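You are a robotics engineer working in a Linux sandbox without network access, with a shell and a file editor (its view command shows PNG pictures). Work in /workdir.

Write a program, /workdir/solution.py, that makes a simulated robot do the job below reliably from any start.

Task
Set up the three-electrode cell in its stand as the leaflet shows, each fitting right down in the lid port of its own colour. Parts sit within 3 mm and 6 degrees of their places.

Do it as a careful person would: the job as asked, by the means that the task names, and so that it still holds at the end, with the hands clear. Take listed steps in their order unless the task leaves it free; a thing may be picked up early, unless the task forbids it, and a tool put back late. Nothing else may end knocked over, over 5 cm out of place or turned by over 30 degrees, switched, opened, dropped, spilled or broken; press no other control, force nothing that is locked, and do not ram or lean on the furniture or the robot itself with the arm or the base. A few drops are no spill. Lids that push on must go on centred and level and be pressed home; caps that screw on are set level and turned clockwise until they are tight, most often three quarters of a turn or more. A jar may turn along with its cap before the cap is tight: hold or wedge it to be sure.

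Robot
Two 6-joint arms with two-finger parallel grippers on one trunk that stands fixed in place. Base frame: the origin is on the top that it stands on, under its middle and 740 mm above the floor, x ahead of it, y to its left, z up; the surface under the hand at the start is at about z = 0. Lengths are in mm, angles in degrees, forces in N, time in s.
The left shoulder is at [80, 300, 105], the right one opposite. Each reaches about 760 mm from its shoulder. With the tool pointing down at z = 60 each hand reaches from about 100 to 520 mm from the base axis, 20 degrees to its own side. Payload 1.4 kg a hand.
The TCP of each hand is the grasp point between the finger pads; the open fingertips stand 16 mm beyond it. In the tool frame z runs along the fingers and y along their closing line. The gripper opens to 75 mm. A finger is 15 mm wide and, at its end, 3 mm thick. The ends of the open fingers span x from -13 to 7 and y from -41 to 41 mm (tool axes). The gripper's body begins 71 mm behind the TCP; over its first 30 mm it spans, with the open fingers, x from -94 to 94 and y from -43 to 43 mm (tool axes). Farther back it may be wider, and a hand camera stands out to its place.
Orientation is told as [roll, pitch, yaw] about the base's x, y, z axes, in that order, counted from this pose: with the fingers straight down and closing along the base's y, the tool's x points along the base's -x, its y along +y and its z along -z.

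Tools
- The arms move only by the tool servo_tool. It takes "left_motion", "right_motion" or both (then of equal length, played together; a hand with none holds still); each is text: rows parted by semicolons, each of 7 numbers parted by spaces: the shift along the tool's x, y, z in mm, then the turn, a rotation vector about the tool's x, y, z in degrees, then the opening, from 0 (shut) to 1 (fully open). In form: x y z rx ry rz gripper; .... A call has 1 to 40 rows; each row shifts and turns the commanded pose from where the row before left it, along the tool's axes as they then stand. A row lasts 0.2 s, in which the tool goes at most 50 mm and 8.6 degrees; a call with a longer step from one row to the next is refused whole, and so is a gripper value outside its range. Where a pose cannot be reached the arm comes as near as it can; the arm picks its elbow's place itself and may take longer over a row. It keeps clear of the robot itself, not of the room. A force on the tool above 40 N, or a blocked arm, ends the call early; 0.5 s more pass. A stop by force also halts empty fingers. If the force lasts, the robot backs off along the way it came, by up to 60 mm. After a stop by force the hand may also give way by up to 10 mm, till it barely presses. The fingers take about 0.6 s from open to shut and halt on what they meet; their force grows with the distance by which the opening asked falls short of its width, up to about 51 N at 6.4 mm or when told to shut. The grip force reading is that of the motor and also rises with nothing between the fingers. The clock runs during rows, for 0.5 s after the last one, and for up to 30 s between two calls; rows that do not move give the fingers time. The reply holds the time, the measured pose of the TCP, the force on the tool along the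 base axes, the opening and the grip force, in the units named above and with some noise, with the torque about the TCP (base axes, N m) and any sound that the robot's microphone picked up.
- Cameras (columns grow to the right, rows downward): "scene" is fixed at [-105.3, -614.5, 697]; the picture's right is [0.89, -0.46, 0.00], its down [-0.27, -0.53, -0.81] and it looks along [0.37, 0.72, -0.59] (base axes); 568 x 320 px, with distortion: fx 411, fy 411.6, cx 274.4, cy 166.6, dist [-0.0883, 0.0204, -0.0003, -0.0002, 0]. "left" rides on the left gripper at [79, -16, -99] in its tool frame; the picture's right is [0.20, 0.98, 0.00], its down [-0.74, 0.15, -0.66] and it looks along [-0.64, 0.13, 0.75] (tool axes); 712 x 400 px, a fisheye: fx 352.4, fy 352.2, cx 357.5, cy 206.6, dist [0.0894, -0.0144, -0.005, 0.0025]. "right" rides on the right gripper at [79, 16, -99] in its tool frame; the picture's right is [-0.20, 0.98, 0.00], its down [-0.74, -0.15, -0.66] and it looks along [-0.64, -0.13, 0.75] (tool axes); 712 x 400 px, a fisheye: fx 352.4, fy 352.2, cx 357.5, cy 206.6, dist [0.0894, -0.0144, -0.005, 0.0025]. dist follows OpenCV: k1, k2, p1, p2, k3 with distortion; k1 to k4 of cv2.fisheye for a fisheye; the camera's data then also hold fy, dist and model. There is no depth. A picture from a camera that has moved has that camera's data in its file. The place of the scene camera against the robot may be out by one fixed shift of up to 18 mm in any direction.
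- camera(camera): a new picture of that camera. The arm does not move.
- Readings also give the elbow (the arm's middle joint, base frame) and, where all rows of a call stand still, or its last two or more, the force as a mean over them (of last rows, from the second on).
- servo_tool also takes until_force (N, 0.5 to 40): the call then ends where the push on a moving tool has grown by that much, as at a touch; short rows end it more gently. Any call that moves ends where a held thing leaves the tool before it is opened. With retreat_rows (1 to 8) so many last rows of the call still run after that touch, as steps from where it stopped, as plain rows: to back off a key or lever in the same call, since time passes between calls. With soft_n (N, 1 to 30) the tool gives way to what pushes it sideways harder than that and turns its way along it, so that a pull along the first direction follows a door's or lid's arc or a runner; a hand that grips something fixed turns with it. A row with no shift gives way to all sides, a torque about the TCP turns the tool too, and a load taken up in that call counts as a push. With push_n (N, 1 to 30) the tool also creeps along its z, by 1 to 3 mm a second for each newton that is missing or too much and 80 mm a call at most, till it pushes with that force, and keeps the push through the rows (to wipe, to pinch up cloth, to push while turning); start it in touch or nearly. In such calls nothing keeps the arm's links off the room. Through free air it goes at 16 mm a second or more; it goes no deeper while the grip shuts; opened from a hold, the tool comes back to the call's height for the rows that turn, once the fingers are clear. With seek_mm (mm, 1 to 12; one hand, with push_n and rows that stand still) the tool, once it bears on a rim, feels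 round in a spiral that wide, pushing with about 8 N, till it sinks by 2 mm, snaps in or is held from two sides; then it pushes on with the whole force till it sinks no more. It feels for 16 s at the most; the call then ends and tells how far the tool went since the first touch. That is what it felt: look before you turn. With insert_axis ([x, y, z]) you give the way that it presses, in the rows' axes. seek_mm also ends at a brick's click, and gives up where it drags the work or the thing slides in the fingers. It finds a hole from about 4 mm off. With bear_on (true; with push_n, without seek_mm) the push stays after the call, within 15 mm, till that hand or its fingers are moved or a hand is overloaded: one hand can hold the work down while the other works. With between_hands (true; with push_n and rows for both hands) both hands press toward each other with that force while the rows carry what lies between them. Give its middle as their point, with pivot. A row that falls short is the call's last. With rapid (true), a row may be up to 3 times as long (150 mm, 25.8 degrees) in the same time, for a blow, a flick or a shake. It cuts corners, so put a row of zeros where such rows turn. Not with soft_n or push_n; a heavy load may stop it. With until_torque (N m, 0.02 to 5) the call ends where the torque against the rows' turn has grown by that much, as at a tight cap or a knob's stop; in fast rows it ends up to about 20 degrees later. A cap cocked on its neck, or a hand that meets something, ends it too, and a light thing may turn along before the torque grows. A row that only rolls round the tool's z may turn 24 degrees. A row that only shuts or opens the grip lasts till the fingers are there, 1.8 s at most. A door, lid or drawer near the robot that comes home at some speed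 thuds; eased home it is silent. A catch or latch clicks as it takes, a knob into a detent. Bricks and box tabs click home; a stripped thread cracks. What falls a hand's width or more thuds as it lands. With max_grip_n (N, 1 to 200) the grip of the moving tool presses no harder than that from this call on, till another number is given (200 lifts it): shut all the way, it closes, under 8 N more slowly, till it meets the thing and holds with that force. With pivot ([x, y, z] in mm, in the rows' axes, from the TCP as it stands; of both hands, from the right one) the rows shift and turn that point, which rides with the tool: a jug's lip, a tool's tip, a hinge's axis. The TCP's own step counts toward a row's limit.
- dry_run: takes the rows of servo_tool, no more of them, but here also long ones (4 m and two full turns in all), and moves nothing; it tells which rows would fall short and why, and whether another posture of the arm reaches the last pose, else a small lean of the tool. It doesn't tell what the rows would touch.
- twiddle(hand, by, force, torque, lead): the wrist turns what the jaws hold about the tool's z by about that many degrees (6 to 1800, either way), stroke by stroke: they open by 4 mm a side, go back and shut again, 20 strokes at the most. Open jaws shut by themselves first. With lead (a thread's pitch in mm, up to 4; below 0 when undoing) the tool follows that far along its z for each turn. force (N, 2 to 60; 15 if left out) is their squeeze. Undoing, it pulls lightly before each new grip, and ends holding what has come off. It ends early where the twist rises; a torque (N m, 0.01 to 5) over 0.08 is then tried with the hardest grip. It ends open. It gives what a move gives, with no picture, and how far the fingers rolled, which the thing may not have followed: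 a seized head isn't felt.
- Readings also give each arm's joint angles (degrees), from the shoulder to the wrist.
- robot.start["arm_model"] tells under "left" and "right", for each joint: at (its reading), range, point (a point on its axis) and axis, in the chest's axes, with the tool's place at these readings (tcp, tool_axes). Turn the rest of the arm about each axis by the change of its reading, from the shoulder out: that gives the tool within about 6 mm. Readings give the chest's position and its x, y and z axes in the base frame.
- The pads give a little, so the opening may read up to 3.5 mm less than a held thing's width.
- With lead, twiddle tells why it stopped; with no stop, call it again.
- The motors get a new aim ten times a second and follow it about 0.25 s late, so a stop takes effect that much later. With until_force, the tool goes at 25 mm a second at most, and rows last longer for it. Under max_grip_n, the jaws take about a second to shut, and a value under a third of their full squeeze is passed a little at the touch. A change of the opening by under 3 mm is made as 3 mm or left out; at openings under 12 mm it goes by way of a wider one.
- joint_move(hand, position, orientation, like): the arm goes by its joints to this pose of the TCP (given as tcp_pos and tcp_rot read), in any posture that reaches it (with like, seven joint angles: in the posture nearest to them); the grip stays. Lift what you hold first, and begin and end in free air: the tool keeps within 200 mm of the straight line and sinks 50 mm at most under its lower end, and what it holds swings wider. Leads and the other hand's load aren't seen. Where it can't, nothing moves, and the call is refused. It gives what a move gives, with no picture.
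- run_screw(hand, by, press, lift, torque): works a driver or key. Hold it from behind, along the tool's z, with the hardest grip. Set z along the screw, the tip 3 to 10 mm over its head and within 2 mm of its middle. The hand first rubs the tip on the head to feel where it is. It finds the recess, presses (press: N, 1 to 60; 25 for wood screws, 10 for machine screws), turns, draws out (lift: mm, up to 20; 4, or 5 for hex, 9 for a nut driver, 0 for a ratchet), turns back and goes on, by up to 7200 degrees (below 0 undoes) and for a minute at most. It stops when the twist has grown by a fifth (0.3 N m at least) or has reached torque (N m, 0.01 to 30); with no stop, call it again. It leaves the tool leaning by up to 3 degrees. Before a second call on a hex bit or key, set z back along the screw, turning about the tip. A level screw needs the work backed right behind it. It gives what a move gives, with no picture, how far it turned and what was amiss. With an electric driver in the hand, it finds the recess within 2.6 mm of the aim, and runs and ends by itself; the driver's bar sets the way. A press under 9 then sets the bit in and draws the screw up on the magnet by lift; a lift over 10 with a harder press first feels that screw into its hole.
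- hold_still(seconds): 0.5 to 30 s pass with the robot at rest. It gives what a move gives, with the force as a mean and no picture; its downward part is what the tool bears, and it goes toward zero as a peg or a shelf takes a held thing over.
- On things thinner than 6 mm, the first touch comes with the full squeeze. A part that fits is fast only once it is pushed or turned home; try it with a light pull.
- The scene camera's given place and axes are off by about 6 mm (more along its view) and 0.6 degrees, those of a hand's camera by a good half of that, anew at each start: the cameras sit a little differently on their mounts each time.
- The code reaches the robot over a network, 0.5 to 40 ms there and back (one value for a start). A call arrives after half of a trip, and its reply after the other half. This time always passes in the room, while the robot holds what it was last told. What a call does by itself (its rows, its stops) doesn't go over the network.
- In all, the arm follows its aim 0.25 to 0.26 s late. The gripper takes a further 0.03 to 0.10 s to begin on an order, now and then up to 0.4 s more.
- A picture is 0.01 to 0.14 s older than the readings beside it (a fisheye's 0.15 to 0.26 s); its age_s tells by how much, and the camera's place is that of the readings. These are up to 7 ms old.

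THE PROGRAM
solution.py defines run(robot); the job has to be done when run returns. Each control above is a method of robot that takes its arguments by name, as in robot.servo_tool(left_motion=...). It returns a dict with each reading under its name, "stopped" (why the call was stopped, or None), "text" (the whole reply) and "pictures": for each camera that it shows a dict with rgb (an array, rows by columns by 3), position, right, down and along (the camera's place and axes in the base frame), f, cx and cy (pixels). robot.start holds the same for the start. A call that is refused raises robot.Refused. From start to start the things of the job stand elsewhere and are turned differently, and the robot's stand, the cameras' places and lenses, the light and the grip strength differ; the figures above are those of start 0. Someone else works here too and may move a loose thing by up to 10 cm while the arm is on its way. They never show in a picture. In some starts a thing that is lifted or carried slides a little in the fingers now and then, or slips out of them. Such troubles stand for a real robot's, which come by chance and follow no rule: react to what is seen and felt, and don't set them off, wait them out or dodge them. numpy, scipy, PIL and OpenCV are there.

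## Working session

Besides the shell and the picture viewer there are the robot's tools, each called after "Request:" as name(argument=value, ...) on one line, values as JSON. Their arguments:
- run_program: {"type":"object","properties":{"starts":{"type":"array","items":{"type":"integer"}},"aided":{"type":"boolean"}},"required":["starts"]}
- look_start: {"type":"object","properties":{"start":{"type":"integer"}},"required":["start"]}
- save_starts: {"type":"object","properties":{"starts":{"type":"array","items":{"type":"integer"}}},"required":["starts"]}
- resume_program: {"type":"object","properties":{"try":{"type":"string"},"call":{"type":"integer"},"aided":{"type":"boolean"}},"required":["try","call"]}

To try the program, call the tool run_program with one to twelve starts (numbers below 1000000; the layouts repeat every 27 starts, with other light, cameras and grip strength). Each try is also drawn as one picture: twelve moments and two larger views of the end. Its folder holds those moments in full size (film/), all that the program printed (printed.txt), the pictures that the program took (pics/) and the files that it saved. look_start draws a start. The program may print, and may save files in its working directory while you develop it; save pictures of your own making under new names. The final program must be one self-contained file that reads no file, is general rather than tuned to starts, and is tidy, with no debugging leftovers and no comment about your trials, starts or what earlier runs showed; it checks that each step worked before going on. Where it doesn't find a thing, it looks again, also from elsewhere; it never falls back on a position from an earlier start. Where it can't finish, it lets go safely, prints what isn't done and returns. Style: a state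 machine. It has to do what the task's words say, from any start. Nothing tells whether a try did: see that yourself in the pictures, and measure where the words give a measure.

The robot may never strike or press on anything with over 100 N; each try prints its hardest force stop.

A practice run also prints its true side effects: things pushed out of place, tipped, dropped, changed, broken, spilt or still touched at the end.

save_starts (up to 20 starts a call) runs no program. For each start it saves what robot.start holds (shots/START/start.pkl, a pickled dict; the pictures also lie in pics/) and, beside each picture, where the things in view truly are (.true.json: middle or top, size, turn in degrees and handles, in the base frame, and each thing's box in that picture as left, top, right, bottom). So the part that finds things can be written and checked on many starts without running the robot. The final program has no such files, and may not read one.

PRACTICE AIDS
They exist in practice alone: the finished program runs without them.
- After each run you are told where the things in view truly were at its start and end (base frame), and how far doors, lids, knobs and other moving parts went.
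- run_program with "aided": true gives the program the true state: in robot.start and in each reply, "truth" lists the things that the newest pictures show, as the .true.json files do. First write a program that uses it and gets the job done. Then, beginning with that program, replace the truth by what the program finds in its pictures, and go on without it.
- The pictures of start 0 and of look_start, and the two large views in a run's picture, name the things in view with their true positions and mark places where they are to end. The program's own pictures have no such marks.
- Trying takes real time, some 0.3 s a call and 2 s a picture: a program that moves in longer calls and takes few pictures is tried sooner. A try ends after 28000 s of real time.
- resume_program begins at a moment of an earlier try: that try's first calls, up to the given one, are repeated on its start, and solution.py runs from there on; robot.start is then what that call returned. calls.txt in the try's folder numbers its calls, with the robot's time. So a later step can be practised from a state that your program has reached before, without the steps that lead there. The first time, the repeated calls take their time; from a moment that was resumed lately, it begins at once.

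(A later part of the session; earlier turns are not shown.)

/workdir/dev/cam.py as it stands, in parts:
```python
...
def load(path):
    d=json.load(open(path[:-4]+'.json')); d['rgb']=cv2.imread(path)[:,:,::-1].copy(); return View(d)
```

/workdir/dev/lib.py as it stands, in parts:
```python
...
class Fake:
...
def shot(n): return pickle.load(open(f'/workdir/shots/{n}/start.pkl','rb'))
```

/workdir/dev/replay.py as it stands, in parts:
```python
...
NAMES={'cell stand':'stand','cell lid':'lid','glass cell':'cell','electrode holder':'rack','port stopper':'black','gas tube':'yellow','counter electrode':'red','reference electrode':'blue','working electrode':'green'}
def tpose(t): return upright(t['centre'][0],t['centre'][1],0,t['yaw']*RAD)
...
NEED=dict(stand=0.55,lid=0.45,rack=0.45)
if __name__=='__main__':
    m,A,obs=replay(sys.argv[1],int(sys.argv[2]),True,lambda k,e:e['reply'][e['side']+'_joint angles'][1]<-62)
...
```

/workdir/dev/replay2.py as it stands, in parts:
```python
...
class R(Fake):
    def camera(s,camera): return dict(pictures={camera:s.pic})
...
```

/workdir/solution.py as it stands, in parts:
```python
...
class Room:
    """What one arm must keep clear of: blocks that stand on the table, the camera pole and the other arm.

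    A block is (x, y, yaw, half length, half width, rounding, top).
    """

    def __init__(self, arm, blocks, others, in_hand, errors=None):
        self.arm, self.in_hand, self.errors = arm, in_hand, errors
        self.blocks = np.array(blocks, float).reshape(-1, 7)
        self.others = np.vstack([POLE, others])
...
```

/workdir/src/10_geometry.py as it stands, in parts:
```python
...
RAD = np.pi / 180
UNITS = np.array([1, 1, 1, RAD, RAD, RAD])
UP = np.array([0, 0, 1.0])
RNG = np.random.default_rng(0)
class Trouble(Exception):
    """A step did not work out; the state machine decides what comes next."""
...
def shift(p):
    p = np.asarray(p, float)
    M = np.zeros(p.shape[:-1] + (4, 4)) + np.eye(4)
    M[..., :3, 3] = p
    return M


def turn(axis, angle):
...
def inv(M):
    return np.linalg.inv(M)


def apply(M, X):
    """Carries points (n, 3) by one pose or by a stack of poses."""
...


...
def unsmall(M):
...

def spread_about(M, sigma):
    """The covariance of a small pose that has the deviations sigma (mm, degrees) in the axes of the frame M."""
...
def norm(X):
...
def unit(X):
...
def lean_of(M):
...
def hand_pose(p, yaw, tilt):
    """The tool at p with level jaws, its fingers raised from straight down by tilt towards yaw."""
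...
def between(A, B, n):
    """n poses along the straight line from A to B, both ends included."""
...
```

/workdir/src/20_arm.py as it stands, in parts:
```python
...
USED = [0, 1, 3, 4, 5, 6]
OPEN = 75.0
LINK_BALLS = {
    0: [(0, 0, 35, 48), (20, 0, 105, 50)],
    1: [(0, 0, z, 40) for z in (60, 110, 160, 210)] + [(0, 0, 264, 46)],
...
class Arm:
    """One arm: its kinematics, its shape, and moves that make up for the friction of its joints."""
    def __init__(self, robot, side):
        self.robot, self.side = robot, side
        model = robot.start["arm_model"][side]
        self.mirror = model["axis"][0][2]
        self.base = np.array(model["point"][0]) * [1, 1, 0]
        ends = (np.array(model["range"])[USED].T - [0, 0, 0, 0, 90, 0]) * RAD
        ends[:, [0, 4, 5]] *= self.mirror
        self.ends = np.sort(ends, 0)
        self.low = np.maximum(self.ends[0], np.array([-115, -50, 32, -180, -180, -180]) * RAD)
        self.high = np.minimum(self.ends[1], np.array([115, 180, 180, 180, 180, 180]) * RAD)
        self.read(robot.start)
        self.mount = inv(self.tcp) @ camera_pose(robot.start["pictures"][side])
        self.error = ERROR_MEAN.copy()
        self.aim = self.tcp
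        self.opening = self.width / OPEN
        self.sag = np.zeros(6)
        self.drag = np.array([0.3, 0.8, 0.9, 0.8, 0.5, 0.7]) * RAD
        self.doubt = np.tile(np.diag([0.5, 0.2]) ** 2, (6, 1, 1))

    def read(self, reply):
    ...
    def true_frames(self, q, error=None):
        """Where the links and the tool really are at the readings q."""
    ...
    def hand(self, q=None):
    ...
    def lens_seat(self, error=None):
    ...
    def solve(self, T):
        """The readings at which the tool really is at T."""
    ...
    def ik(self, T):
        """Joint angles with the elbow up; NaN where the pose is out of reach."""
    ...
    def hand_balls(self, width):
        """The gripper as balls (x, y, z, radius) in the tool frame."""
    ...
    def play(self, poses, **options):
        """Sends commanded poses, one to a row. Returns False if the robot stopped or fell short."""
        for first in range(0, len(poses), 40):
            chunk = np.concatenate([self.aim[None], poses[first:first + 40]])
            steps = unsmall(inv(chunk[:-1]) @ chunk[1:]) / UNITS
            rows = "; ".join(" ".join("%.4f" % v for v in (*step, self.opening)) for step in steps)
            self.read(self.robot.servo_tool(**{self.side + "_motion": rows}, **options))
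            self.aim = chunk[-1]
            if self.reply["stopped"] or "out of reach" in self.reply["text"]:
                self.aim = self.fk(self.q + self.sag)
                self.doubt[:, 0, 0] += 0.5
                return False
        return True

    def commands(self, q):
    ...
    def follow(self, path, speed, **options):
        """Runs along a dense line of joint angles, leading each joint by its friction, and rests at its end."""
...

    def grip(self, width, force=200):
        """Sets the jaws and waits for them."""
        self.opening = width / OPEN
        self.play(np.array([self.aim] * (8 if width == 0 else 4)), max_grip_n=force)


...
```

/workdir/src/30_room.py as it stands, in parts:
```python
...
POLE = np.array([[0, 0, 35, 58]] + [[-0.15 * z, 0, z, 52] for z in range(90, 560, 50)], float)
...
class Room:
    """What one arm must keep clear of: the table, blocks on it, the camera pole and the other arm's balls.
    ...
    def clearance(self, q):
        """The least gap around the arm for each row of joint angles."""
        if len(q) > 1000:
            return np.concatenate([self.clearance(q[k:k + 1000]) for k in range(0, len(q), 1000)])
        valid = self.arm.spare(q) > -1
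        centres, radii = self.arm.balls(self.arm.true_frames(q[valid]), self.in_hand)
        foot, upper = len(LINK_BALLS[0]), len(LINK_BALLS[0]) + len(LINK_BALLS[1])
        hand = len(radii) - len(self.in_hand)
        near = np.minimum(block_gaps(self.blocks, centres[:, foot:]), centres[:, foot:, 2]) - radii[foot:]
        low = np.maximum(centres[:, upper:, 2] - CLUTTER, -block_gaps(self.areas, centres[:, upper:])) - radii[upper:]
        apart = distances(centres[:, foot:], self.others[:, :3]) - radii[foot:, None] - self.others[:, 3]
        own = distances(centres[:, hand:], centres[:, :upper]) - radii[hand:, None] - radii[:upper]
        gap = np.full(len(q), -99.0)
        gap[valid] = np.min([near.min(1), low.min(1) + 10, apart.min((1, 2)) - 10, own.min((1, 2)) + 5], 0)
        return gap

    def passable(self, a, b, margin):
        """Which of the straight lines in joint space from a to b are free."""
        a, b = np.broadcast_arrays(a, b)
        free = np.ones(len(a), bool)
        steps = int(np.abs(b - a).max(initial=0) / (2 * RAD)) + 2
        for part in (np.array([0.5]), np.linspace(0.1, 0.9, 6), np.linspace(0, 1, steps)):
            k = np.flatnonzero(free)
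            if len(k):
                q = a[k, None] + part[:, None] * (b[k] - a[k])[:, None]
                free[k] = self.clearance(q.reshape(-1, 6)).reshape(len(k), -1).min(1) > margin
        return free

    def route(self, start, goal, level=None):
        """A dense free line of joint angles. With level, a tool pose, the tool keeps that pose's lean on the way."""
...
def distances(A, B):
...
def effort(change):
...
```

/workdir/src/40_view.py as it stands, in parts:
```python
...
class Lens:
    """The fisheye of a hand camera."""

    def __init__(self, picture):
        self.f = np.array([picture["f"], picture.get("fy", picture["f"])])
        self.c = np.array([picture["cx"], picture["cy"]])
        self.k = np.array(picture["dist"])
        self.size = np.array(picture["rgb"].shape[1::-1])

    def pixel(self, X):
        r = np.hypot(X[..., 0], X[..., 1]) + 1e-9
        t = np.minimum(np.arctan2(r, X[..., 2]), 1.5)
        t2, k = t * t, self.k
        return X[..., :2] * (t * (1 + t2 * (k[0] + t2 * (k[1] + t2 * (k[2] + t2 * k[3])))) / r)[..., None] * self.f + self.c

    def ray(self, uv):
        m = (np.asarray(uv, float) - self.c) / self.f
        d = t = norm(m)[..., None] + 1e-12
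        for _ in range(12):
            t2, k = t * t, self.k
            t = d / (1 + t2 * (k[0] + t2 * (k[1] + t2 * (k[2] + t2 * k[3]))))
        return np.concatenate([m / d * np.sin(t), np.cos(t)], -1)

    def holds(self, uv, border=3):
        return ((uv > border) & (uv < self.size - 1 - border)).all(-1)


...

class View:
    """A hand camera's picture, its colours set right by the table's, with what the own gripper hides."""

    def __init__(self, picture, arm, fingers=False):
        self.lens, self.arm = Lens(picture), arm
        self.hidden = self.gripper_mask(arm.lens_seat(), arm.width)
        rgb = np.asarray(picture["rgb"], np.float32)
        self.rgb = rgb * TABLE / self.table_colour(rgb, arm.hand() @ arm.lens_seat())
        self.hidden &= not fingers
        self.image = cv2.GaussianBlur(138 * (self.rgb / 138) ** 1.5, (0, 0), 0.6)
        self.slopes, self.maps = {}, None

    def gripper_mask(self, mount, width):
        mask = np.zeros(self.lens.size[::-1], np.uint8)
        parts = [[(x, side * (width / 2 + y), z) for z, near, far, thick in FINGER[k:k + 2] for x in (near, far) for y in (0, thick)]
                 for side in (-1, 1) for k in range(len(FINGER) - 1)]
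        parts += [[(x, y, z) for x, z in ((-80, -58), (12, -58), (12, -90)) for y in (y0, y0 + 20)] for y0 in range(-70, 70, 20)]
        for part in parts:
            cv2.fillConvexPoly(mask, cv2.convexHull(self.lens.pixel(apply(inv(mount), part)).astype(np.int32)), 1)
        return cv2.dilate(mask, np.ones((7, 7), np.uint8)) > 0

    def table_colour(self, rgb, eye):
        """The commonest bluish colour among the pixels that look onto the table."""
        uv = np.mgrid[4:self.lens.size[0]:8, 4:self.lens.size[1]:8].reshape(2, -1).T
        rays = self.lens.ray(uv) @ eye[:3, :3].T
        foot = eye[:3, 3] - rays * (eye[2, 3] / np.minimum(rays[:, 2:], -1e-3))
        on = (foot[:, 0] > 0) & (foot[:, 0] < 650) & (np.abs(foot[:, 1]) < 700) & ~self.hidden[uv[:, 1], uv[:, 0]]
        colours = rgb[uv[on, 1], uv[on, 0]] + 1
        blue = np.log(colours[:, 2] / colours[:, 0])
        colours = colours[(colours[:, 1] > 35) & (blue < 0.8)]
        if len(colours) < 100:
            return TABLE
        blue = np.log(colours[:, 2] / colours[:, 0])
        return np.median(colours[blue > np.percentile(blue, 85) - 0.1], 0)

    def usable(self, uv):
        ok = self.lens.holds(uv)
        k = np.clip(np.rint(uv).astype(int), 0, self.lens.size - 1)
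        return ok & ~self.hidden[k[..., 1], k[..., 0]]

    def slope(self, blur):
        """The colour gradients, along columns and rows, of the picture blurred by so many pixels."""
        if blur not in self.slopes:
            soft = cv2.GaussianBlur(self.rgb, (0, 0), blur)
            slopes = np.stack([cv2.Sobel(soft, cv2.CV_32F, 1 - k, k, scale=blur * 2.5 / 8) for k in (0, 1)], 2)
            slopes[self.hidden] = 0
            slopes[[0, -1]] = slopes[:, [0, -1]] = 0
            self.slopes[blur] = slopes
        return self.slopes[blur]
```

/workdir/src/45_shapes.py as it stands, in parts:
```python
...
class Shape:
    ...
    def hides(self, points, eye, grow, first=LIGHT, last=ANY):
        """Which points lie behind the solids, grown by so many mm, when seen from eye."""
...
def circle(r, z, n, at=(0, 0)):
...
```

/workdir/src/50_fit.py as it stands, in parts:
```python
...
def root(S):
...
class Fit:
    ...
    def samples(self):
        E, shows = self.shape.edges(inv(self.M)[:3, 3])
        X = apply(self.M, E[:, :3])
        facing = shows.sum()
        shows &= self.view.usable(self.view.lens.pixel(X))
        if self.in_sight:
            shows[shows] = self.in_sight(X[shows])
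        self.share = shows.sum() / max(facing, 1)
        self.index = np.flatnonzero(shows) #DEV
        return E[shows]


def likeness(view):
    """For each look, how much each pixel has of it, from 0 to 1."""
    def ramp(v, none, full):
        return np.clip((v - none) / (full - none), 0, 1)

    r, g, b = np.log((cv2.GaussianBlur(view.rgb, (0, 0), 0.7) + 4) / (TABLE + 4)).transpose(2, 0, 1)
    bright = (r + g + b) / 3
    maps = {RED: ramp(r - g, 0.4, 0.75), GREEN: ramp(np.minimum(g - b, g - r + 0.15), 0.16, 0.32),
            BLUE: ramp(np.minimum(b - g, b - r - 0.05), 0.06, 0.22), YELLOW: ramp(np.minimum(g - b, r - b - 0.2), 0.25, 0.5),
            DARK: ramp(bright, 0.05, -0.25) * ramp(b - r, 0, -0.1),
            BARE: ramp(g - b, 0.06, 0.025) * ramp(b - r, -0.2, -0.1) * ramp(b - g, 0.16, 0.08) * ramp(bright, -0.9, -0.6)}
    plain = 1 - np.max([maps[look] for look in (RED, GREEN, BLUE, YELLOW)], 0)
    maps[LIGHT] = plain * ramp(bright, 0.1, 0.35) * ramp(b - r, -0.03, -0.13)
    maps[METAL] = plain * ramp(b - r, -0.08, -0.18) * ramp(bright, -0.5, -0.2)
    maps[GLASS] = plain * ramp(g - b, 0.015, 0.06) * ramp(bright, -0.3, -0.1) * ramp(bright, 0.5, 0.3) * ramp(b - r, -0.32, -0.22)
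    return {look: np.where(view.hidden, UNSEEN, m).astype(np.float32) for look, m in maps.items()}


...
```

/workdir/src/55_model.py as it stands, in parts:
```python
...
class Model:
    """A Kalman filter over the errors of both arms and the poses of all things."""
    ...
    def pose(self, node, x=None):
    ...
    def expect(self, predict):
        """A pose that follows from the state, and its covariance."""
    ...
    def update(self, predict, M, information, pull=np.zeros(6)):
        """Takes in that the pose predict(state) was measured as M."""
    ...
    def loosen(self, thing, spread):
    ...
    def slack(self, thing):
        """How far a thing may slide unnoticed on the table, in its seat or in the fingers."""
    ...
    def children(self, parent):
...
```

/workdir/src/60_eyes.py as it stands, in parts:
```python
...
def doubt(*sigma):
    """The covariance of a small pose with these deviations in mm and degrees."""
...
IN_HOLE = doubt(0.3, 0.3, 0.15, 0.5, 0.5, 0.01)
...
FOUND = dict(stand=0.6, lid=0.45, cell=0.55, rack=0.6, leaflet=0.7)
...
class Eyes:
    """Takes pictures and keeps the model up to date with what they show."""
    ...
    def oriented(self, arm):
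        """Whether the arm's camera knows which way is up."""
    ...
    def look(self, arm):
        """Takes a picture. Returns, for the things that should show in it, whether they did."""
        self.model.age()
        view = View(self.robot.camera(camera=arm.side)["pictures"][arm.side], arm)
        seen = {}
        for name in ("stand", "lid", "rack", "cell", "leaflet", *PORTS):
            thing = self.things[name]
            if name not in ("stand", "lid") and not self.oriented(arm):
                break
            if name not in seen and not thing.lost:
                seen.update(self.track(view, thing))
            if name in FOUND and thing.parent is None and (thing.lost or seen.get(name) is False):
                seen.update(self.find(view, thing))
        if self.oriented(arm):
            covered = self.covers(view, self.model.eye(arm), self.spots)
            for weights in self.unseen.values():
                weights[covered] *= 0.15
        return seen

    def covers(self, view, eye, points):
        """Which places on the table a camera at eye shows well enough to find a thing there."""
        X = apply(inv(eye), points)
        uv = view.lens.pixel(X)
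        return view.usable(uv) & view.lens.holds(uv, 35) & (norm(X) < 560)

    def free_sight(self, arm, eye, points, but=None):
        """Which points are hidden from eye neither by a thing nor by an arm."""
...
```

```bash
cd /workdir; python3 - <<'E'
def sub(f,a,b):
    s=open(f).read(); assert a in s,(f,a); open(f,'w').write(s.replace(a,b))
f='src/40_view.py'
s=open(f).read()
a=s.index('    def gripper_mask'); b=s.index('    def table_colour'); mask=s[a:b]; s=s[:a]+s[b:]
a=s.index('    def usable'); b=s.index('    def slope'); us=s[a:b]; s=s[:a]+s[b:]
a=s.index('TABLE = ')
s=s[:a].rstrip('\n')+'\n\n'+(mask+us).replace('self.lens.','self.').rstrip('\n')+'\n\n\n'+s[a:]
s=s.replace('''    """The fisheye of a hand camera."""

    def __init__(self, picture):''','''    """The fisheye of a hand camera, and the part of its picture that the own gripper hides."""

    def __init__(self, picture, arm):''').replace('''shape[1::-1])
''','''shape[1::-1])
        self.hidden = self.gripper_mask(arm.lens_seat(), arm.width)
''').replace('''Lens(picture), arm
        self.hidden = self.gripper_mask(arm.lens_seat(), arm.width)
''','''Lens(picture, arm), arm
''').replace(", with what the own gripper hides.",".")
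a=s.index('class View'); s=s[:a]+s[a:].replace('self.hidden','self.lens.hidden')
open(f,'w').write(s)
sub('src/50_fit.py','self.view.usable','self.view.lens.usable'); sub('src/50_fit.py','view.hidden','view.lens.hidden')
f='src/60_eyes.py'
sub(f,'''    def covers(self, view, eye, points):
        """Which places on the table a camera at eye shows well enough to find a thing there."""
        X = apply(inv(eye), points)
        uv = view.lens.pixel(X)
        return view.usable(uv) & view.lens.holds(uv, 35) & (norm(X) < 560)

''','')
sub(f,"self.covers(view, self.model.eye(arm), self.spots)","view.lens.shows(self.model.eye(arm), self.spots, 35, 560)")
sub(f,"view.usable(uv)","view.lens.usable(uv)")
sub('src/40_view.py','''

TABLE = ''','''
    def shows(self, eye, points, border, reach):
        """Which points a camera at eye has well inside its picture and within reach."""
        X = apply(inv(eye), points)
        uv = self.pixel(X)
        return self.usable(uv) & self.holds(uv, border) & (norm(X) < reach)


TABLE = ''')
sub('src/30_room.py',"centres[:, foot:, 2]) - radii[foot:]","centres[:, foot:, 2] + 4) - radii[foot:]")
f='src/20_arm.py'
sub(f,"    def grip(",'''    def slide(self, T, speed, **options):
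        """Takes the tool along a straight line to the true pose T."""
        here = self.hand()
        step = unsmall(inv(here) @ T) / UNITS
        path = self.solve(between(here, T, int(max(norm(step[:3]) / 3, norm(step[3:]))) + 2)[1:])
        if self.spare(path).min() < min(self.spare(self.q), 0) - 2:
            raise Trouble("the %s arm cannot reach there" % self.side)
        return self.follow(path, speed, **options)

    def stroke(self, T, point, axis, beyond=0):
        """Backs off against axis and runs in again, so that a point on the tool comes to rest where the tool at T has it,
        or passes there and goes on beyond. Joints start with a jerk, so each one either gets a run-up or is left alone."""
        line = self.solve(shift(np.r_[-RUN_UP, np.linspace(0, beyond, 6)][:, None] * axis) @ T)
        if self.spare(line).min() < -2:
            raise Trouble("the %s arm cannot reach there" % self.side)
        goal, run = line[1].copy(), line[1] - line[0]
        tip = self.hand(goal + np.vstack([np.zeros(6), 1e-4 * np.eye(6)])) @ shift(point)
        J = (unsmall(inv(tip[0]) @ tip[1:]) * [1, 1, 1, 25, 25, 25]).T / 1e-4
        idle = np.abs(run) < 0.25 * RAD
        for still in (idle, idle & (np.arange(6) > 3), idle & False):
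            change = np.where(still, self.q - goal, 0)
            change[~still] = np.linalg.lstsq(J[:, ~still], -J @ change, rcond=1e-3)[0]
            if norm(J @ change) < 0.35:
                break
        goal += change
        run = np.where(still, 0, np.where(idle, 1, np.sign(run)) * np.maximum(np.abs(run), RAD))
        path = goal - np.linspace(1, 0, 9)[1:, None] * run
        if beyond:
            path = np.vstack([path, goal + np.where(idle, 0, line[2:] - line[1])])
        return self.follow(np.linspace(self.q, goal - run, 6)[1:], 60) and self.follow(path, 25)

    def grip(''')
sub(f,"OPEN = 75.0\n","OPEN = 75.0\nRUN_UP = 18\n")
sub(f,'''            self.read(self.robot.servo_tool(**{self.side + "_motion": rows}, **options))
''','''            reply = self.robot.servo_tool(**{self.side + "_motion": rows}, **options)
            self.read(reply)
            self.other.read(reply)
''')
sub(f,"        self.robot, self.side = robot, side\n","        self.robot, self.side, self.other = robot, side, None\n")
E
cat > src/70_plan.py <<'E'


# ---------------------------------------------------------------- choosing grips and viewpoints

class Part:
    """How a part is handled: what it goes into, where, and how deep; the height on its axis at which it is gripped, how
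    far beyond the TCP that is, its width there, the jaws' opening and force, and the tilt of the hand that suits it."""

    def __init__(self, parent, seat, depth, height, beyond, width, opening, force, tilt):
        self.parent, self.seat, self.depth, self.height, self.beyond = parent, shift(seat), depth, height, beyond
        self.width, self.opening, self.force, self.tilt = width, opening, force, tilt

    def in_hand(self, tilt):
        return shift([-1, 0, self.beyond]) @ inv(hand_pose([0, 0, self.height], 0, tilt))


PARTS = dict(cell=Part("stand", (0, 0, 15.3), 19.7, 46, 0, 57, OPEN, 25, 22),
             lid=Part("cell", (0, 0, 60.6), 9.4, 15, 8, 59, OPEN, 35, 22),
             black=Part("lid", (*PORTS["black"], LID_TOP), SHAFT["black"], 9.5, 10, 12, 24, 40, 25),
             **{name: Part("lid", (*PORTS[name], LID_TOP), SHAFT[name], HEAD_TOP[name] - 8, 8, 12, 24, 40, 30)
                for name in list(PORTS)[1:]})
STAND_OFF = 50


def tip_of(name):
    """The middle of the end of a part that goes in first, in the part's frame."""
    return np.array([0, 0, -SHAFT.get(name, 0)], float)


def balls_of(name):
    if name in PORTS:
        top = HEAD_TOP[name]
        return np.array([(0, 0, z, 3) for z in np.arange(3 - SHAFT[name], top + 6, 6)] + [(0, 0, z, 6) for z in (6, top - 6)], float)
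    _, _, _, r, top = SHAPES[name].blocks[0]
    points = np.vstack([circle(r - 6, z, 10) for z in np.linspace(6, top - 6, 3 if top > 30 else 2)])
    return np.c_[points, np.full(len(points), 6)]


class Planner:
    """Works out free postures and ways from the model."""

    def __init__(self, robot, model, eyes):
        self.robot, self.model, self.eyes, self.things = robot, model, eyes, model.things
        self.areas = []

    def open_up(self, a, b):
        """Lets the hands go low between two places."""
        (x, y), way = (a[:2] + b[:2]) / 2, b[:2] - a[:2]
        self.areas = [(x, y, np.arctan2(way[1], way[0]), norm(way) / 2, 0, 190, 999)]

    def body(self, arm, width=None, load=None):
        """The balls that ride with an arm's tool, with those of the thing it holds or of a load (name, pose)."""
        balls = [arm.hand_balls(arm.width if width is None else width)]
        held = [(n, inv(arm.hand()) @ self.model.pose(self.things[n])) for n in self.model.children(arm)]
        for name, M in held if load is None else load:
            b = balls_of(name)
            balls.append(np.c_[apply(M, b[:, :3]), b[:, 3]])
        return np.vstack(balls)

    def room(self, arm, body=None, others=None, but=None, under=None):
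        """The room around an arm, with the other arm in the given postures, without the thing but, and with some
        leeway over the thing under."""
        blocks = self.model.blocks([t for t in self.things.values() if t is not but and t is not under])
        blocks += [(*b[:6], b[6] - 6) for b in self.model.blocks([under] if under else [])]
        if self.things["leaflet"].local is None:
            blocks.append((740, 0, 0, 300, 900, 0, 300))
        balls = [np.c_[arm.other.balls(arm.other.true_frames(q), self.body(arm.other))]
                 for q in ([arm.other.q] if others is None else others)]
        return Room(arm, blocks, np.vstack([np.zeros((0, 4))] + balls), self.body(arm) if body is None else body, self.areas)

    def rate(self, arm, name, hands, in_hand, under):
        """How good each of the hand's poses is for taking a part out of its place or putting it there, and how far
        above it the part is clear."""
        part, thing = PARTS[name], self.things[name]
        rises = part.depth + np.array([RUN_UP + 8, 45, 65, 85, 105])
        ups = np.r_[0, part.depth / 2, rises]
        poses = np.concatenate([hands[:, None] @ shift(np.outer([-STAND_OFF, -25, -10], UP)),
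                                shift(np.outer(ups, UP)) @ hands[:, None]], 1)
        merit, rise = np.full(len(hands), -np.inf), np.zeros(len(hands))
        ok = arm.spare(arm.ik(poses[:, :6])).min(1) > -3
        q = arm.solve(poses[ok])
        spare = np.minimum.accumulate(arm.spare(q), 1)
        ok[ok], q, spare = spare[:, 5] > 2, q[spare[:, 5] > 2], spare[spare[:, 5] > 2]
        if ok.any():
            empty = self.room(arm, self.body(arm, part.opening, []), [], thing, under)
            laden = self.room(arm, self.body(arm, part.width, [(name, in_hand)]), [], thing)
            gap = empty.clearance(q[:, :5].reshape(-1, 6)).reshape(-1, 5).min(1)
            clear = np.where(spare[:, 5:] > 2, laden.clearance(q[:, 5:].reshape(-1, 6)).reshape(len(q), -1), -99)
            top = np.argmax(np.minimum(clear, 22), 1)
            k = np.arange(len(q))
            gap = np.minimum(gap, np.minimum.accumulate(clear, 1)[k, top] + 3)
            ease = 0.3 * np.minimum(spare[k, 5 + top], 12) - np.abs(q[:, 3, 4:]) @ [0.04, 0.02] / RAD
            merit[ok] = np.where(gap > 1.5, np.minimum(gap, 10) + 0.6 * np.minimum(clear[k, top], 22) + ease, -np.inf)
            rise[ok] = rises[top]
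        return merit, rise

    def grip(self, name, seat):
        """The best arm for a part, the part's pose in its hand, and how far to lift it."""
        part, thing, best = PARTS[name], self.things[name], (-np.inf,)
        W, yaws = self.model.pose(thing), turn(2, np.arange(0, 360, 8) * RAD)
        for arm in self.model.arms:
            for tilt in (14, 22, 30, 38, 46, 54, 62):
                holds = part.in_hand(tilt * RAD) @ inv(yaws)
                put, _ = self.rate(arm, name, seat @ inv(holds), holds[0], self.things[part.parent])
                if np.isfinite(put.max()):
                    take, rise = self.rate(arm, name, W @ inv(holds), holds[0], thing.parent)
                    merit = take + (put if name == "lid" else put.max()) - 0.12 * abs(tilt - part.tilt)
                    k = np.argmax(merit)
                    best = max(best, (merit[k], arm, holds[k], rise[k]), key=lambda option: option[0])
        if not np.isfinite(best[0]):
            raise Trouble("no hand can carry the %s to its place" % name)
        return best[1:]

    def setting(self, arm, name, seat):
        """The best way to turn a held part over its seat, and from how far above to come."""
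        yaws = turn(2, np.arange(0, 1 if name == "lid" else 360, 6) * RAD)
        hold = inv(arm.hand()) @ self.model.pose(self.things[name])
        merit, rise = self.rate(arm, name, seat @ yaws @ inv(hold), hold, self.things[PARTS[name].parent])
        if not np.isfinite(merit.max()):
            raise Trouble("the %s cannot be brought to its place as it is held" % name)
        return yaws[np.argmax(merit)], rise[np.argmax(merit)]

    def viewpoints(self, arm, room, targets, distance, elevation):
        """Random free postures in which the camera is aimed near one of the targets, with the camera's poses."""
        n = 6000
        target = targets[RNG.integers(0, len(targets), n)]
        away = target - arm.base
        eye = (shift(target) @ turn(2, np.arctan2(away[:, 1], away[:, 0]) + RNG.normal(0, 55 * RAD, n))
               @ turn(1, (90 + RNG.uniform(*elevation, n)) * RAD) @ shift(np.outer(-RNG.uniform(*distance, n), UP))
               @ turn(2, (90 + RNG.uniform(-130, 130, n)) * RAD)
               @ turn(0, RNG.uniform(-22, 22, n) * RAD) @ turn(1, RNG.uniform(-38, 38, n) * RAD))
        hands = eye @ inv(arm.lens_seat())
        q = arm.solve(hands[arm.spare(arm.ik(hands)) > 0][:900])
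        q = q[arm.spare(q) > 4]
        q = q[room.clearance(q) > 28]
        return q, arm.hand(q) @ arm.lens_seat()

    def lens(self, arm):
        return Lens(self.robot.start["pictures"][arm.side], arm)

    def overviews(self, arm, weights):
        """Postures for looking over the table, best first, with how much of the weighted places each one shows."""
        spots = self.eyes.spots
        targets = spots[RNG.choice(len(spots), 200, p=weights / weights.sum())]
        q, eyes = self.viewpoints(arm, self.room(arm), targets, (260, 480), (35, 85))
        worth = self.lens(arm).shows(eyes, spots, 35, 520) @ weights / (1 + effort(q - arm.q) / 6)
        return [(worth[k], q[k]) for k in np.argsort(-worth)[:5]]

    def closeups(self, arm, room, points, spread, but=None):
        """Postures, best first, that show the points and do most to pin down a place that has the covariance spread."""
        q, eyes = self.viewpoints(arm, room, points.mean(0)[None], (130, 400), (15, 50))
        shown = self.lens(arm).shows(eyes, points, 20, 480).all(1)
        q, eyes = q[shown], eyes[shown, :3, 3]
        sight = points[0] - eyes
        across = np.eye(3) - unit(sight)[:, :, None] * unit(sight)[:, None]
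        after = np.linalg.inv(np.linalg.inv(spread) + across / (0.0013 * norm(sight)[:, None, None]) ** 2)
        cost = np.sqrt(after[:, 0, 0] + after[:, 1, 1]) + 0.0015 * norm(sight) + 0.08 * effort(q - arm.q)
        best = np.argsort(cost)[:60]
        hidden = [1 - self.eyes.free_sight(arm, eyes[k], points, but).mean() for k in best]
        return q[best[np.argsort(cost[best] + 3 * np.array(hidden))][:5]]
E
cat > src/80_job.py <<'E'


# ---------------------------------------------------------------- the job

def note(*words): #DEV
    print(*words) #DEV


class Job:
    """The state machine. Each state is a method that returns the next one; Trouble leads to recover."""

    def __init__(self, robot):
        self.robot = robot
        left, right = self.arms = Arm(robot, "left"), Arm(robot, "right")
        left.other, right.other = right, left
        self.model = Model(self.arms)
        self.things = self.model.things
        self.eyes = Eyes(robot, self.model)
        self.plan = Planner(robot, self.model, self.eyes)
        for name, x in SLOTS.items():
            self.model.put(self.things[name], self.things["rack"], shift([x, 0, RACK_TOP]), IN_HOLE)
        self.todo, self.setbacks = list(PARTS), 0
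        self.name = self.arm = self.hold = self.rise = self.twist = None

    def run(self):
        state = self.survey
        while state:
            note("--", state.__name__, self.name) #DEV
            try:
                state = state()
            except Trouble as trouble:
                print("Setback: %s." % trouble)
                state = self.recover

    # ---- helpers

    @property
    def thing(self):
        return self.things[self.name]

    @property
    def part(self):
        return PARTS[self.name]

    def seat(self, name, x=None):
        """The pose in which a part belongs. The lid's black port is on the side of the stand's label."""
        part = PARTS[name]
        flip = np.pi if name == "lid" and self.eyes.label < 0 else 0
        return self.model.pose(self.things[part.parent], x) @ part.seat @ turn(2, flip)

    def in_hand(self):
        return inv(self.arm.hand()) @ self.model.pose(self.thing)

    def offset(self, name):
        """Where a part's tip is from where it belongs, in the axes of its seat, and the covariance of that."""
        def tip(x):
            M = inv(self.seat(name, x)) @ self.model.pose(self.things[name], x)
            return shift(apply(M, [tip_of(name)])[..., 0, :] - tip_of(name))

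        M, spread = self.model.expect(tip)
        return M[:3, 3], spread[:3, :3]

    def lean(self, name):
        return lean_of(inv(self.seat(name)) @ self.model.pose(self.things[name])) / RAD

    def travel(self, arm, q, level=None):
        """Takes an arm to a posture by a free way, first clearing the other arm out of it if need be."""
        if arm.spare(q) < 0:
            raise Trouble("the %s arm cannot reach there" % arm.side)
        if not self.model.children(arm.other):
            path = self.plan.room(arm, others=[]).route(arm.q, q, level)
            self.give_way(arm.other, path[::max(1, len(path) // 6)][::-1], q)
        path = self.plan.room(arm).route(arm.q, q, level)
        if not arm.follow(path, 200 if level is None else 120):
            raise Trouble("the %s arm was stopped on its way" % arm.side)

    def give_way(self, arm, *postures):
        """Moves an idle arm aside if it is near the other arm in one of these postures."""
        room = self.plan.room(arm, others=np.vstack(postures))
        if room.apart(arm.q[None])[0] < 35:
            rests = np.array([self.rest(arm, side * RAD) for side in (0, 25, 50, 75)])
            goal = rests[np.argmax(np.minimum(room.clearance(rests), 25) + np.minimum(room.apart(rests), 60))]
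            if not arm.follow(self.plan.room(arm).route(arm.q, goal), 200):
                raise Trouble("the %s arm was stopped on its way" % arm.side)

    @staticmethod
    def rest(arm, outward, radius=200, tilt=20):
        """A folded posture high over the table, turned outward from straight ahead."""
        yaw = -arm.mirror * outward
        return arm.ik(hand_pose(arm.base + [radius * np.cos(yaw), radius * np.sin(yaw), 215], yaw, tilt * RAD))

    def visit(self, arm, postures):
        """Takes an arm to the first of the postures that it has a free way to."""
        for q in postures:
            try:
                path = self.plan.room(arm).route(arm.q, q)
            except Trouble:
                continue
            return arm.follow(path, 200)
        return False

    def search(self, names):
        """Looks over the table from ever new places until the named things are found."""
        for _ in range(14):
            missing = [name for name in names if self.things[name].lost]
            blind = [arm for arm in self.arms if not self.eyes.oriented(arm)]
            if not missing and not blind:
                return
            weights = sum(self.eyes.unseen[name] for name in missing or ["stand"])
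            arms = [arm for arm in self.arms if not self.model.children(arm)]
            if blind and not self.things["stand"].lost:
                arms = blind[:1]
                weights = 1.0 * (norm(self.eyes.spots - self.model.pose(self.things["stand"])[:3, 3]) < 90)
            options = {arm: self.plan.overviews(arm, weights) for arm in arms}
            arm = max(arms, key=lambda a: options[a][0][0] if options[a] else -1)
            self.visit(arm, [q for _, q in options[arm]])
            self.eyes.look(arm)
        missing = [name for name in names if self.things[name].lost and name != "leaflet"]
        if missing:
            raise Trouble("the %s is not to be found" % " and the ".join(missing))

    def lose(self, thing):
        """Marks a thing on the table as gone from its place, so that it is sought, first of all near there."""
        thing.lost = True
        self.eyes.unseen[thing.name][:] = 0.1 + (norm(self.eyes.spots - self.model.pose(thing)[:3, 3]) < 140)
        raise Trouble("the %s is not where it was" % thing.name)

    def watch(self, postures, again=False):
        """Has the idle arm look at the part and its seat from where that tells most, keeping clear of the working
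        arm in the postures. With again, it looks from where it is."""
        watcher, seat = self.arm.other, self.seat(self.name)
        if not again:
            mouth = tip_of(self.name) + [0, 0, self.part.depth]
            points = apply(seat, np.vstack([mouth + [0, 0, 4], circle(32, mouth[2], 4), [[0, 0, self.part.depth + z] for z in (5, 25)]]))
            R = seat[:3, :3]
            spread = np.linalg.inv(np.linalg.inv(R @ self.offset(self.name)[1] @ R.T) + np.eye(3) / 2 ** 2)
            room = self.plan.room(watcher, others=postures)
            self.visit(watcher, self.plan.closeups(watcher, room, points, spread, self.thing))
        return self.eyes.look(watcher)

    def over_seat(self, height):
        """The tool's pose that holds the part upright and so high above its seat."""
        return self.seat(self.name) @ shift([0, 0, height]) @ self.twist @ inv(self.in_hand())

    def holding(self):
        return abs(self.arm.width - self.part.width + 1) < 4

    # ---- states

    def survey(self):
        """Folds both arms up and finds the stand, the parts and the leaflet."""
        for arm in self.arms:
            arm.opening = 0
            outward = -arm.mirror * arm.q[0]
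            arm.follow(np.vstack([np.linspace(arm.q, self.rest(arm, outward, 300), 20),
                                  np.linspace(self.rest(arm, outward, 300), self.rest(arm, outward), 20)]), 150)
        for outward in (-40, 10):
            for arm in self.arms:
                if any(self.things[name].lost for name in FOUND) or not self.eyes.oriented(arm):
                    self.visit(arm, [self.rest(arm, outward * RAD, 190, 16)])
                    self.eyes.look(arm)
        self.search(FOUND)
        return self.choose

    def choose(self):
        """Takes up the next part and decides how to grip it."""
        if not self.todo:
            return self.finish
        self.name = self.todo[0]
        self.search({"stand", self.thing.root().name})
        self.plan.open_up(self.model.pose(self.thing)[:3, 3], self.seat(self.name)[:3, 3])
        self.arm, self.hold, self.rise = self.plan.grip(self.name, self.seat(self.name))
        note(self.arm.side, "tilt %.0f rise %.0f" % (180 - lean_of(self.hold) / RAD, self.rise)) #DEV
        return self.approach

    def approach(self):
        """Brings the open hand up to the part, checking from above and from close by that it is still there."""
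        arm, was = self.arm, self.model.pose(self.thing)
        arm.opening = self.part.opening / OPEN
        for lifts in ((90, 70, 50, 30), (0,)):
            grip = self.model.pose(self.thing) @ inv(self.hold)
            postures = arm.solve(shift(np.outer(lifts, UP)) @ grip @ shift([0, 0, -STAND_OFF]))
            postures = postures[arm.spare(postures) > 1]
            if len(postures):
                self.give_way(arm.other, arm.solve(np.array([grip, shift([0, 0, self.rise]) @ grip])))
                self.travel(arm, postures[0])
                seen = self.eyes.look(arm)
                moved = unsmall(inv(was) @ self.model.pose(self.thing)) / UNITS
                if norm(moved[:3]) > 12 or (self.name != "cell" and abs(moved[5]) > 8):
                    return self.choose
        if not seen.get(self.name):
            self.lose(self.thing.root())
        return self.grasp

    def grasp(self):
        """Slides the jaws round the part, centres them and shuts them."""
        arm, part = self.arm, self.part
        grip = self.model.pose(self.thing) @ inv(self.hold)
        point = apply(self.hold, [(0, 0, part.height)])
        arm.slide(grip, 45)
        for _ in range(4):
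            miss = apply(inv(arm.hand()) @ grip, point)[0] - point[0]
            note("grip miss", miss.round(1)) #DEV
            if abs(miss[1]) < (0.7 if self.name in PORTS else 1.5) and norm(miss) < 1.8:
                break
            arm.stroke(grip, point[0], grip[:3, 2])
        hold = self.in_hand()
        arm.grip(0, part.force)
        note("width", arm.width, arm.reply[arm.side + "_grasp_force"]) #DEV
        if not self.holding():
            raise Trouble("the jaws did not shut on the %s" % self.name)
        if self.thing.parent:
            self.model.loosen(self.thing.root(), doubt(0.7, 0.7, 0, 0, 0, 0.4))
        centre = shift([0, 0, part.height])
        askew = unsmall(hold @ inv(self.hold))
        hold = hold @ centre
        hold[1, 3], hold[:3, :3] = 0, (turn(1, askew[4]) @ self.hold)[:3, :3]
        pivot = shift(hold[:3, 3])
        hold = hold @ inv(centre)
        self.model.put(self.thing, arm, hold, spread_about(inv(hold) @ pivot, np.array([1.2, 0.25, 1.2, 0.5, 1.2, 0.5]))
                       + doubt(0, 0, 0, 0, 0, 2))
        return self.lift

    def lift(self):
        """Draws the part straight up and checks that it came along."""
        arm = self.arm
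        here = arm.hand()
        out = self.part.depth + 8 if self.name in PORTS else 10
        arm.slide(shift([0, 0, out]) @ here, 30)
        note("force", arm.force, (arm.hand() - here)[:3, 3].round(1)) #DEV
        arm.slide(shift([0, 0, self.rise]) @ here, 60)
        if not self.holding():
            raise Trouble("the %s slipped out of the jaws" % self.name)
        self.eyes.look(arm)
        return self.carry

    def carry(self):
        """Brings the part upright over its seat and checks there that both are as thought."""
        arm = self.arm
        self.search(["stand"])
        self.twist, self.rise = self.plan.setting(arm, self.name, self.seat(self.name))
        was, column = self.seat(self.name), arm.solve(np.array([self.over_seat(h) for h in (self.rise, self.part.depth, 0)]))
        self.give_way(arm.other, column)
        self.travel(arm, column[0], arm.hand())
        if not self.holding():
            raise Trouble("the %s slipped out of the jaws" % self.name)
        self.model.loosen(self.thing, self.model.slack(self.thing) / 10)
        seen = self.eyes.look(arm)
        seen.update({name: True for name, shown in self.watch(column).items() if shown})
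        if not seen.get("stand") and not seen.get("lid" if self.name in PORTS else "stand"):
            self.lose(self.things["stand"])
        if norm((self.seat(self.name) - was)[:3, 3]) > 12:
            return self.carry
        return self.align

    def align(self):
        """Lowers the part to just over its seat and centres it there, seen from two sides."""
        arm, hover = self.arm, self.part.depth + 4
        arm.slide(self.over_seat(hover + 3), 40)
        self.watch(None, again=True)
        for _ in range(2):
            offset, spread = self.offset(self.name)
            note("offset", offset.round(2), np.sqrt(np.diag(spread)).round(2), "lean %.1f" % self.lean(self.name)) #DEV
            if spread[0, 0] + spread[1, 1] < (0.45 if self.name in PORTS else 0.6) ** 2:
                break
            self.watch(arm.solve(np.array([self.over_seat(h) for h in (self.rise, self.part.depth, 0)])))
        for check in range(3):
            for _ in range(5):
                arm.stroke(self.over_seat(hover), apply(self.in_hand(), [tip_of(self.name)])[0], -UP)
                note("   stroke", self.offset(self.name)[0].round(2), "lean %.1f" % self.lean(self.name)) #DEV
                if norm(self.offset(self.name)[0][:2]) < 0.5:
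                    break
            self.watch(None, again=True)
            offset, spread = self.offset(self.name)
            note("offset", offset.round(2), np.sqrt(np.diag(spread)).round(2), "lean %.1f" % self.lean(self.name)) #DEV
            if norm(offset[:2]) < 0.8 and self.lean(self.name) < 2:
                break
        return self.insert

    def insert(self):
        """Runs the part into its seat, checks that it has gone in, and lowers it all the way."""
        arm, depth = self.arm, self.part.depth
        arm.stroke(self.over_seat(depth + 4), apply(self.in_hand(), [tip_of(self.name)])[0], -UP, 13)
        note("entered", self.offset(self.name)[0].round(2), arm.force) #DEV
        self.model.loosen(self.thing, self.model.slack(self.thing) / 4)
        self.watch(None, again=True)
        offset = self.offset(self.name)[0]
        note("seen", offset.round(2), "lean %.1f" % self.lean(self.name)) #DEV
        if offset[2] > depth - 4:
            raise Trouble("the %s did not go in" % self.name)
        for height in [h for h in (30, 8) if h < depth - 15] + [-2.5]:
            arm.slide(self.over_seat(height), 25)
            note("down", height, self.offset(self.name)[0].round(2), arm.force) #DEV
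        return self.release

    def release(self):
        arm = self.arm
        arm.play(arm.commands(np.array([arm.q] * 2)))
        arm.grip(self.part.opening)
        parent = self.things[self.part.parent]
        self.model.put(self.thing, parent, inv(self.model.pose(parent)) @ self.seat(self.name), doubt(0.7, 0.7, 3, 1.5, 1.5, 4))
        arm.slide(arm.hand() @ shift([0, 0, -STAND_OFF]), 45)
        return self.check

    def check(self):
        """Looks whether the part sits right down in its seat."""
        seen = [self.eyes.look(self.arm).get(self.name), self.watch(None, again=True).get(self.name)]
        offset, spread = self.offset(self.name)
        note("sits", seen, offset.round(2), np.sqrt(np.diag(spread)).round(2), "lean %.1f" % self.lean(self.name)) #DEV
        if not any(seen) or offset[2] > 2 or self.lean(self.name) > 4:
            raise Trouble("the %s does not sit right" % self.name)
        self.todo.remove(self.name)
        return self.choose

    def recover(self):
        return None

    def finish(self):
        for arm in self.arms:
            self.visit(arm, [self.rest(arm, side * RAD) for side in (25, 0, 50)])
        return None


def run(robot):
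    Job(robot).run()
E
python3 - <<'E'
def sub(f,a,b):
    s=open(f).read(); assert a in s,(f,a); open(f,'w').write(s.replace(a,b))
sub('/workdir/src/30_room.py','''    def passable''','''    def apart(self, q):
        """The least gap between the arm and the other arm or the pole."""
        centres, radii = self.arm.balls(self.arm.true_frames(q), self.in_hand)
        return (distances(centres, self.others[len(POLE):, :3]) - radii[:, None] - self.others[len(POLE):, 3]).min((1, 2))

    def passable''')
sub('/workdir/src/30_room.py',"the other arm or the pole.","the other arm.")
E
cat > dev/x_log.py <<'E'


import pickle, time, traceback
TRUE = {'cell stand':'stand','cell lid':'lid','glass cell':'cell','electrode holder':'rack','port stopper':'black','gas tube':'yellow','counter electrode':'red','reference electrode':'blue','working electrode':'green'}
class Tap:
    def __init__(s, robot):
        s.robot, s.start, s.log, s.truth = robot, robot.start, [], {}
    def __getattr__(s, name):
        def call(**kw):
            r = getattr(s.robot, name)(**kw); s.log.append((name, kw, r))
            if r.get('stopped'): print('   STOP', len(s.log), r['stopped'])
            for w in ('thud', 'click', 'crack', 'sound', 'hear', 'out of reach'):
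                if w in r.get('text', ''): print('   TEXT', len(s.log), [l for l in r['text'].split('\n') if w in l]); break
            for t in r.get('truth') or []:
                o = s.truth.get(t['name']); s.truth[t['name']] = t
                if o and t['name'] in TRUE and TRUE[t['name']] != s.job.name and norm(np.subtract(o['centre'], t['centre'])) > 1.8: print('   TRUTH moved', len(s.log), t['name'], o['centre'], t['centre'], t['tilt'])
            return r
        return call
def run(robot):
    tap = Tap(robot); t0 = time.time(); log = []
    def note(*w): log.append(' '.join(map(str, (len(tap.log),) + w)))
    globals()['note'] = note; globals()['print'] = lambda *w: (note(*w), __import__('builtins').print(*w))[0]
    look = Eyes.look
    def spy(self, arm):
        seen = look(self, arm); note('   look', sum(c[0] == 'camera' for c in tap.log), arm.side[0], ' '.join(n[:3] + '-+'[int(v)] for n, v in seen.items())); return seen
    Eyes.look = spy
    try:
        tap.job = Job(tap); tap.job.run()
    except Exception:
        print(traceback.format_exc()[-900:])
    Eyes.look = look
    print('todo', tap.job.todo, 'calls', len(tap.log), 'pics', sum(c[0] == 'camera' for c in tap.log), 'real %.0f' % (time.time() - t0))
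    if not hasattr(robot, 'offline'):
        open('notes.txt', 'w').write('\n'.join(log) + '\n'); pickle.dump((robot.start, tap.log), open('log.pkl', 'wb'))
    else: robot.notes = log
    return tap.job
E
cat > dev/plantest.py <<'E'
from replay import *
NAMES['leaflet']='leaflet'
def layout(n):
    T={}
    for k in (n,n+27):
      for c in ('scene','left','right'):
        f=f'/workdir/shots/{k}/pics/000_{c}.true.json'
        if os.path.exists(f):
            for t in json.load(open(f))['things']: T[NAMES.get(t['name'])]=t
    return T
if __name__=='__main__':
  for n in map(int,sys.argv[1:]):
    T=layout(n)
    if not all(k in T for k in ('stand','cell','lid','rack')): print(n,'incomplete'); continue
    j=Job(Fake(shot(n if n!=14 else 41))); m=j.model; j.eyes.label=1
    for k in FOUND:
        if k in T: m.put(j.things[k],None,tpose(T[k])@shift([0,-96*(k=='leaflet'),0]),IN_HOLE)
    line=''; t0=time.time()
    for name in PARTS:
        th=j.things[name]; j.plan.open_up(m.pose(th)[:3,3],j.seat(name)[:3,3])
        try:
            arm,hold,rise=j.plan.grip(name,j.seat(name)); G=m.pose(th)@inv(hold); a=j.plan.rate(arm,name,G[None],hold,th.parent)[0][0]; q=arm.solve(G)
            m.put(th,arm,hold,IN_HOLE); tw,r2=j.plan.setting(arm,name,j.seat(name)); G=j.seat(name)@tw@inv(hold); b=j.plan.rate(arm,name,G[None],hold,j.things[PARTS[name].parent])[0][0]
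            line+=' %s:%s%.0f %.0f/%.0f'%(name[:3],arm.side[0],180-lean_of(hold)/RAD,a,b)
        except Trouble as e: line+=' %s:FAIL'%name
        p=j.things[PARTS[name].parent]; m.put(th,p,inv(m.pose(p))@j.seat(name),IN_HOLE)
    print(n,line,'%.0fs'%(time.time()-t0))
E
cd dev; python3 plantest.py $(seq 0 26)
```

```text
0  cel:l22 27/27 lid:l14 24/27 bla:l14 24/25 yel:l30 22/27 red:l30 27/21 blu:l38 27/27 gre:l54 27/18 2s
1  cel:l22 27/27 lid:l22 26/26 bla:l14 20/25 yel:l30 26/27 red:l38 25/27 blu:l38 27/26 gre:l46 27/21 2s
2  cel:l22 26/27 lid:l14 24/25 bla:l14 25/25 yel:r30 25/26 red:l38 27/25 blu:l30 27/24 gre:l38 27/24 2s
3  cel:l22 27/27 lid:l14 24/26 bla:l14 17/25 yel:l30 25/27 red:l30 24/26 blu:l30 25/24 gre:l38 23/21 1s
4  cel:r22 27/27 lid:r14 25/27 bla:r14 24/25 yel:r22 26/27 red:r30 25/23 blu:r38 27/27 gre:r30 27/6 2s
5  cel:r22 27/27 lid:r14 25/27 bla:r14 23/25 yel:r30 24/26 red:r30 26/18 blu:r38 27/25 gre:r46 27/22 2s
6  cel:r22 27/27 lid:r14 25/27 bla:r14 21/25 yel:r30 25/27 red:r38 26/25 blu:r38 27/26 gre:r38 27/25 2s
7  cel:r22 27/27 lid:FAIL bla:r14 21/25 yel:r30 25/26 red:r30 25/25 blu:r30 27/23 gre:r46 26/17 2s
8  cel:r22 27/27 lid:r22 26/26 bla:r14 24/25 yel:r22 26/26 red:r30 23/25 blu:r30 27/24 gre:r30 26/9 2s
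9  cel:r54 27/26 lid:l14 26/26 bla:l14 25/25 yel:l22 26/26 red:l30 27/23 blu:l38 27/25 gre:l38 27/24 2s
10  cel:r22 26/27 lid:r14 25/27 bla:r14 24/25 yel:r22 26/27 red:r30 27/21 blu:r38 27/27 gre:r38 27/23 2s
11  cel:r30 25/27 lid:r30 23/26 bla:r46 20/23 yel:r30 24/27 red:r38 26/25 blu:r38 27/27 gre:r54 25/17 2s
12  cel:r22 27/27 lid:r14 24/25 bla:r14 24/25 yel:r22 25/27 red:r30 27/20 blu:r38 27/27 gre:r46 27/24 2s
13  cel:l22 27/26 lid:l14 25/27 bla:r22 23/24 yel:r30 26/27 red:l30 26/25 blu:r38 26/27 gre:r46 27/26 3s
14  cel:r22 27/26 lid:r14 25/26 bla:r14 24/24 yel:r22 26/26 red:r30 26/18 blu:r30 27/24 gre:r38 26/12 2s
15  cel:l22 27/27 lid:l22 25/26 bla:l14 23/25 yel:r30 24/26 red:l30 27/25 blu:l38 27/24 gre:r54 24/26 2s
16  cel:r22 27/26 lid:r22 26/26 bla:r14 24/24 yel:r22 25/26 red:r30 26/19 blu:r30 27/25 green:FAIL 2s
17  cel:r22 27/26 lid:r14 26/26 bla:r14 23/24 yel:r30 24/26 red:r30 25/24 blu:r30 27/24 green:FAIL 2s
18  cel:r22 27/26 lid:r14 24/27 bla:r14 23/24 yel:r30 24/25 red:r38 26/24 blu:r30 27/21 gre:r30 27/16 2s
19  cel:r22 27/27 lid:FAIL bla:r14 24/25 yel:r22 26/27 red:r30 27/24 blu:r38 27/27 gre:r38 27/25 2s
20  cel:l22 27/27 lid:l14 24/26 bla:r30 19/24 yel:r46 25/27 red:l30 27/24 blu:r46 25/27 gre:l38 27/23 2s
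21  cel:r22 27/27 lid:r14 25/25 bla:r14 23/25 yel:r30 24/27 red:r38 27/27 blu:r38 27/26 gre:r46 27/15 2s
22  cel:l22 27/27 lid:l14 24/25 bla:l14 19/25 yel:l30 26/27 red:l38 26/21 blu:l38 27/27 gre:l46 27/20 2s
23  cel:r22 27/26 lid:r14 24/26 bla:r14 24/24 yel:r22 26/26 red:r30 22/19 blu:r30 27/25 gre:r30 25/7 2s
24  cel:r22 27/27 lid:r14 24/26 bla:r14 22/25 yel:r30 24/27 red:r30 26/23 blu:r38 27/27 gre:r38 27/24 2s
25  cel:r22 27/27 lid:FAIL bla:r14 22/25 yel:r30 24/27 red:r30 25/24 blu:r38 27/25 gre:r38 25/22 2s
26  cel:l22 27/27 lid:l14 24/27 bla:l14 22/25 yel:l30 24/27 red:l30 25/26 blu:l38 27/26 gre:l38 27/16 2s
```

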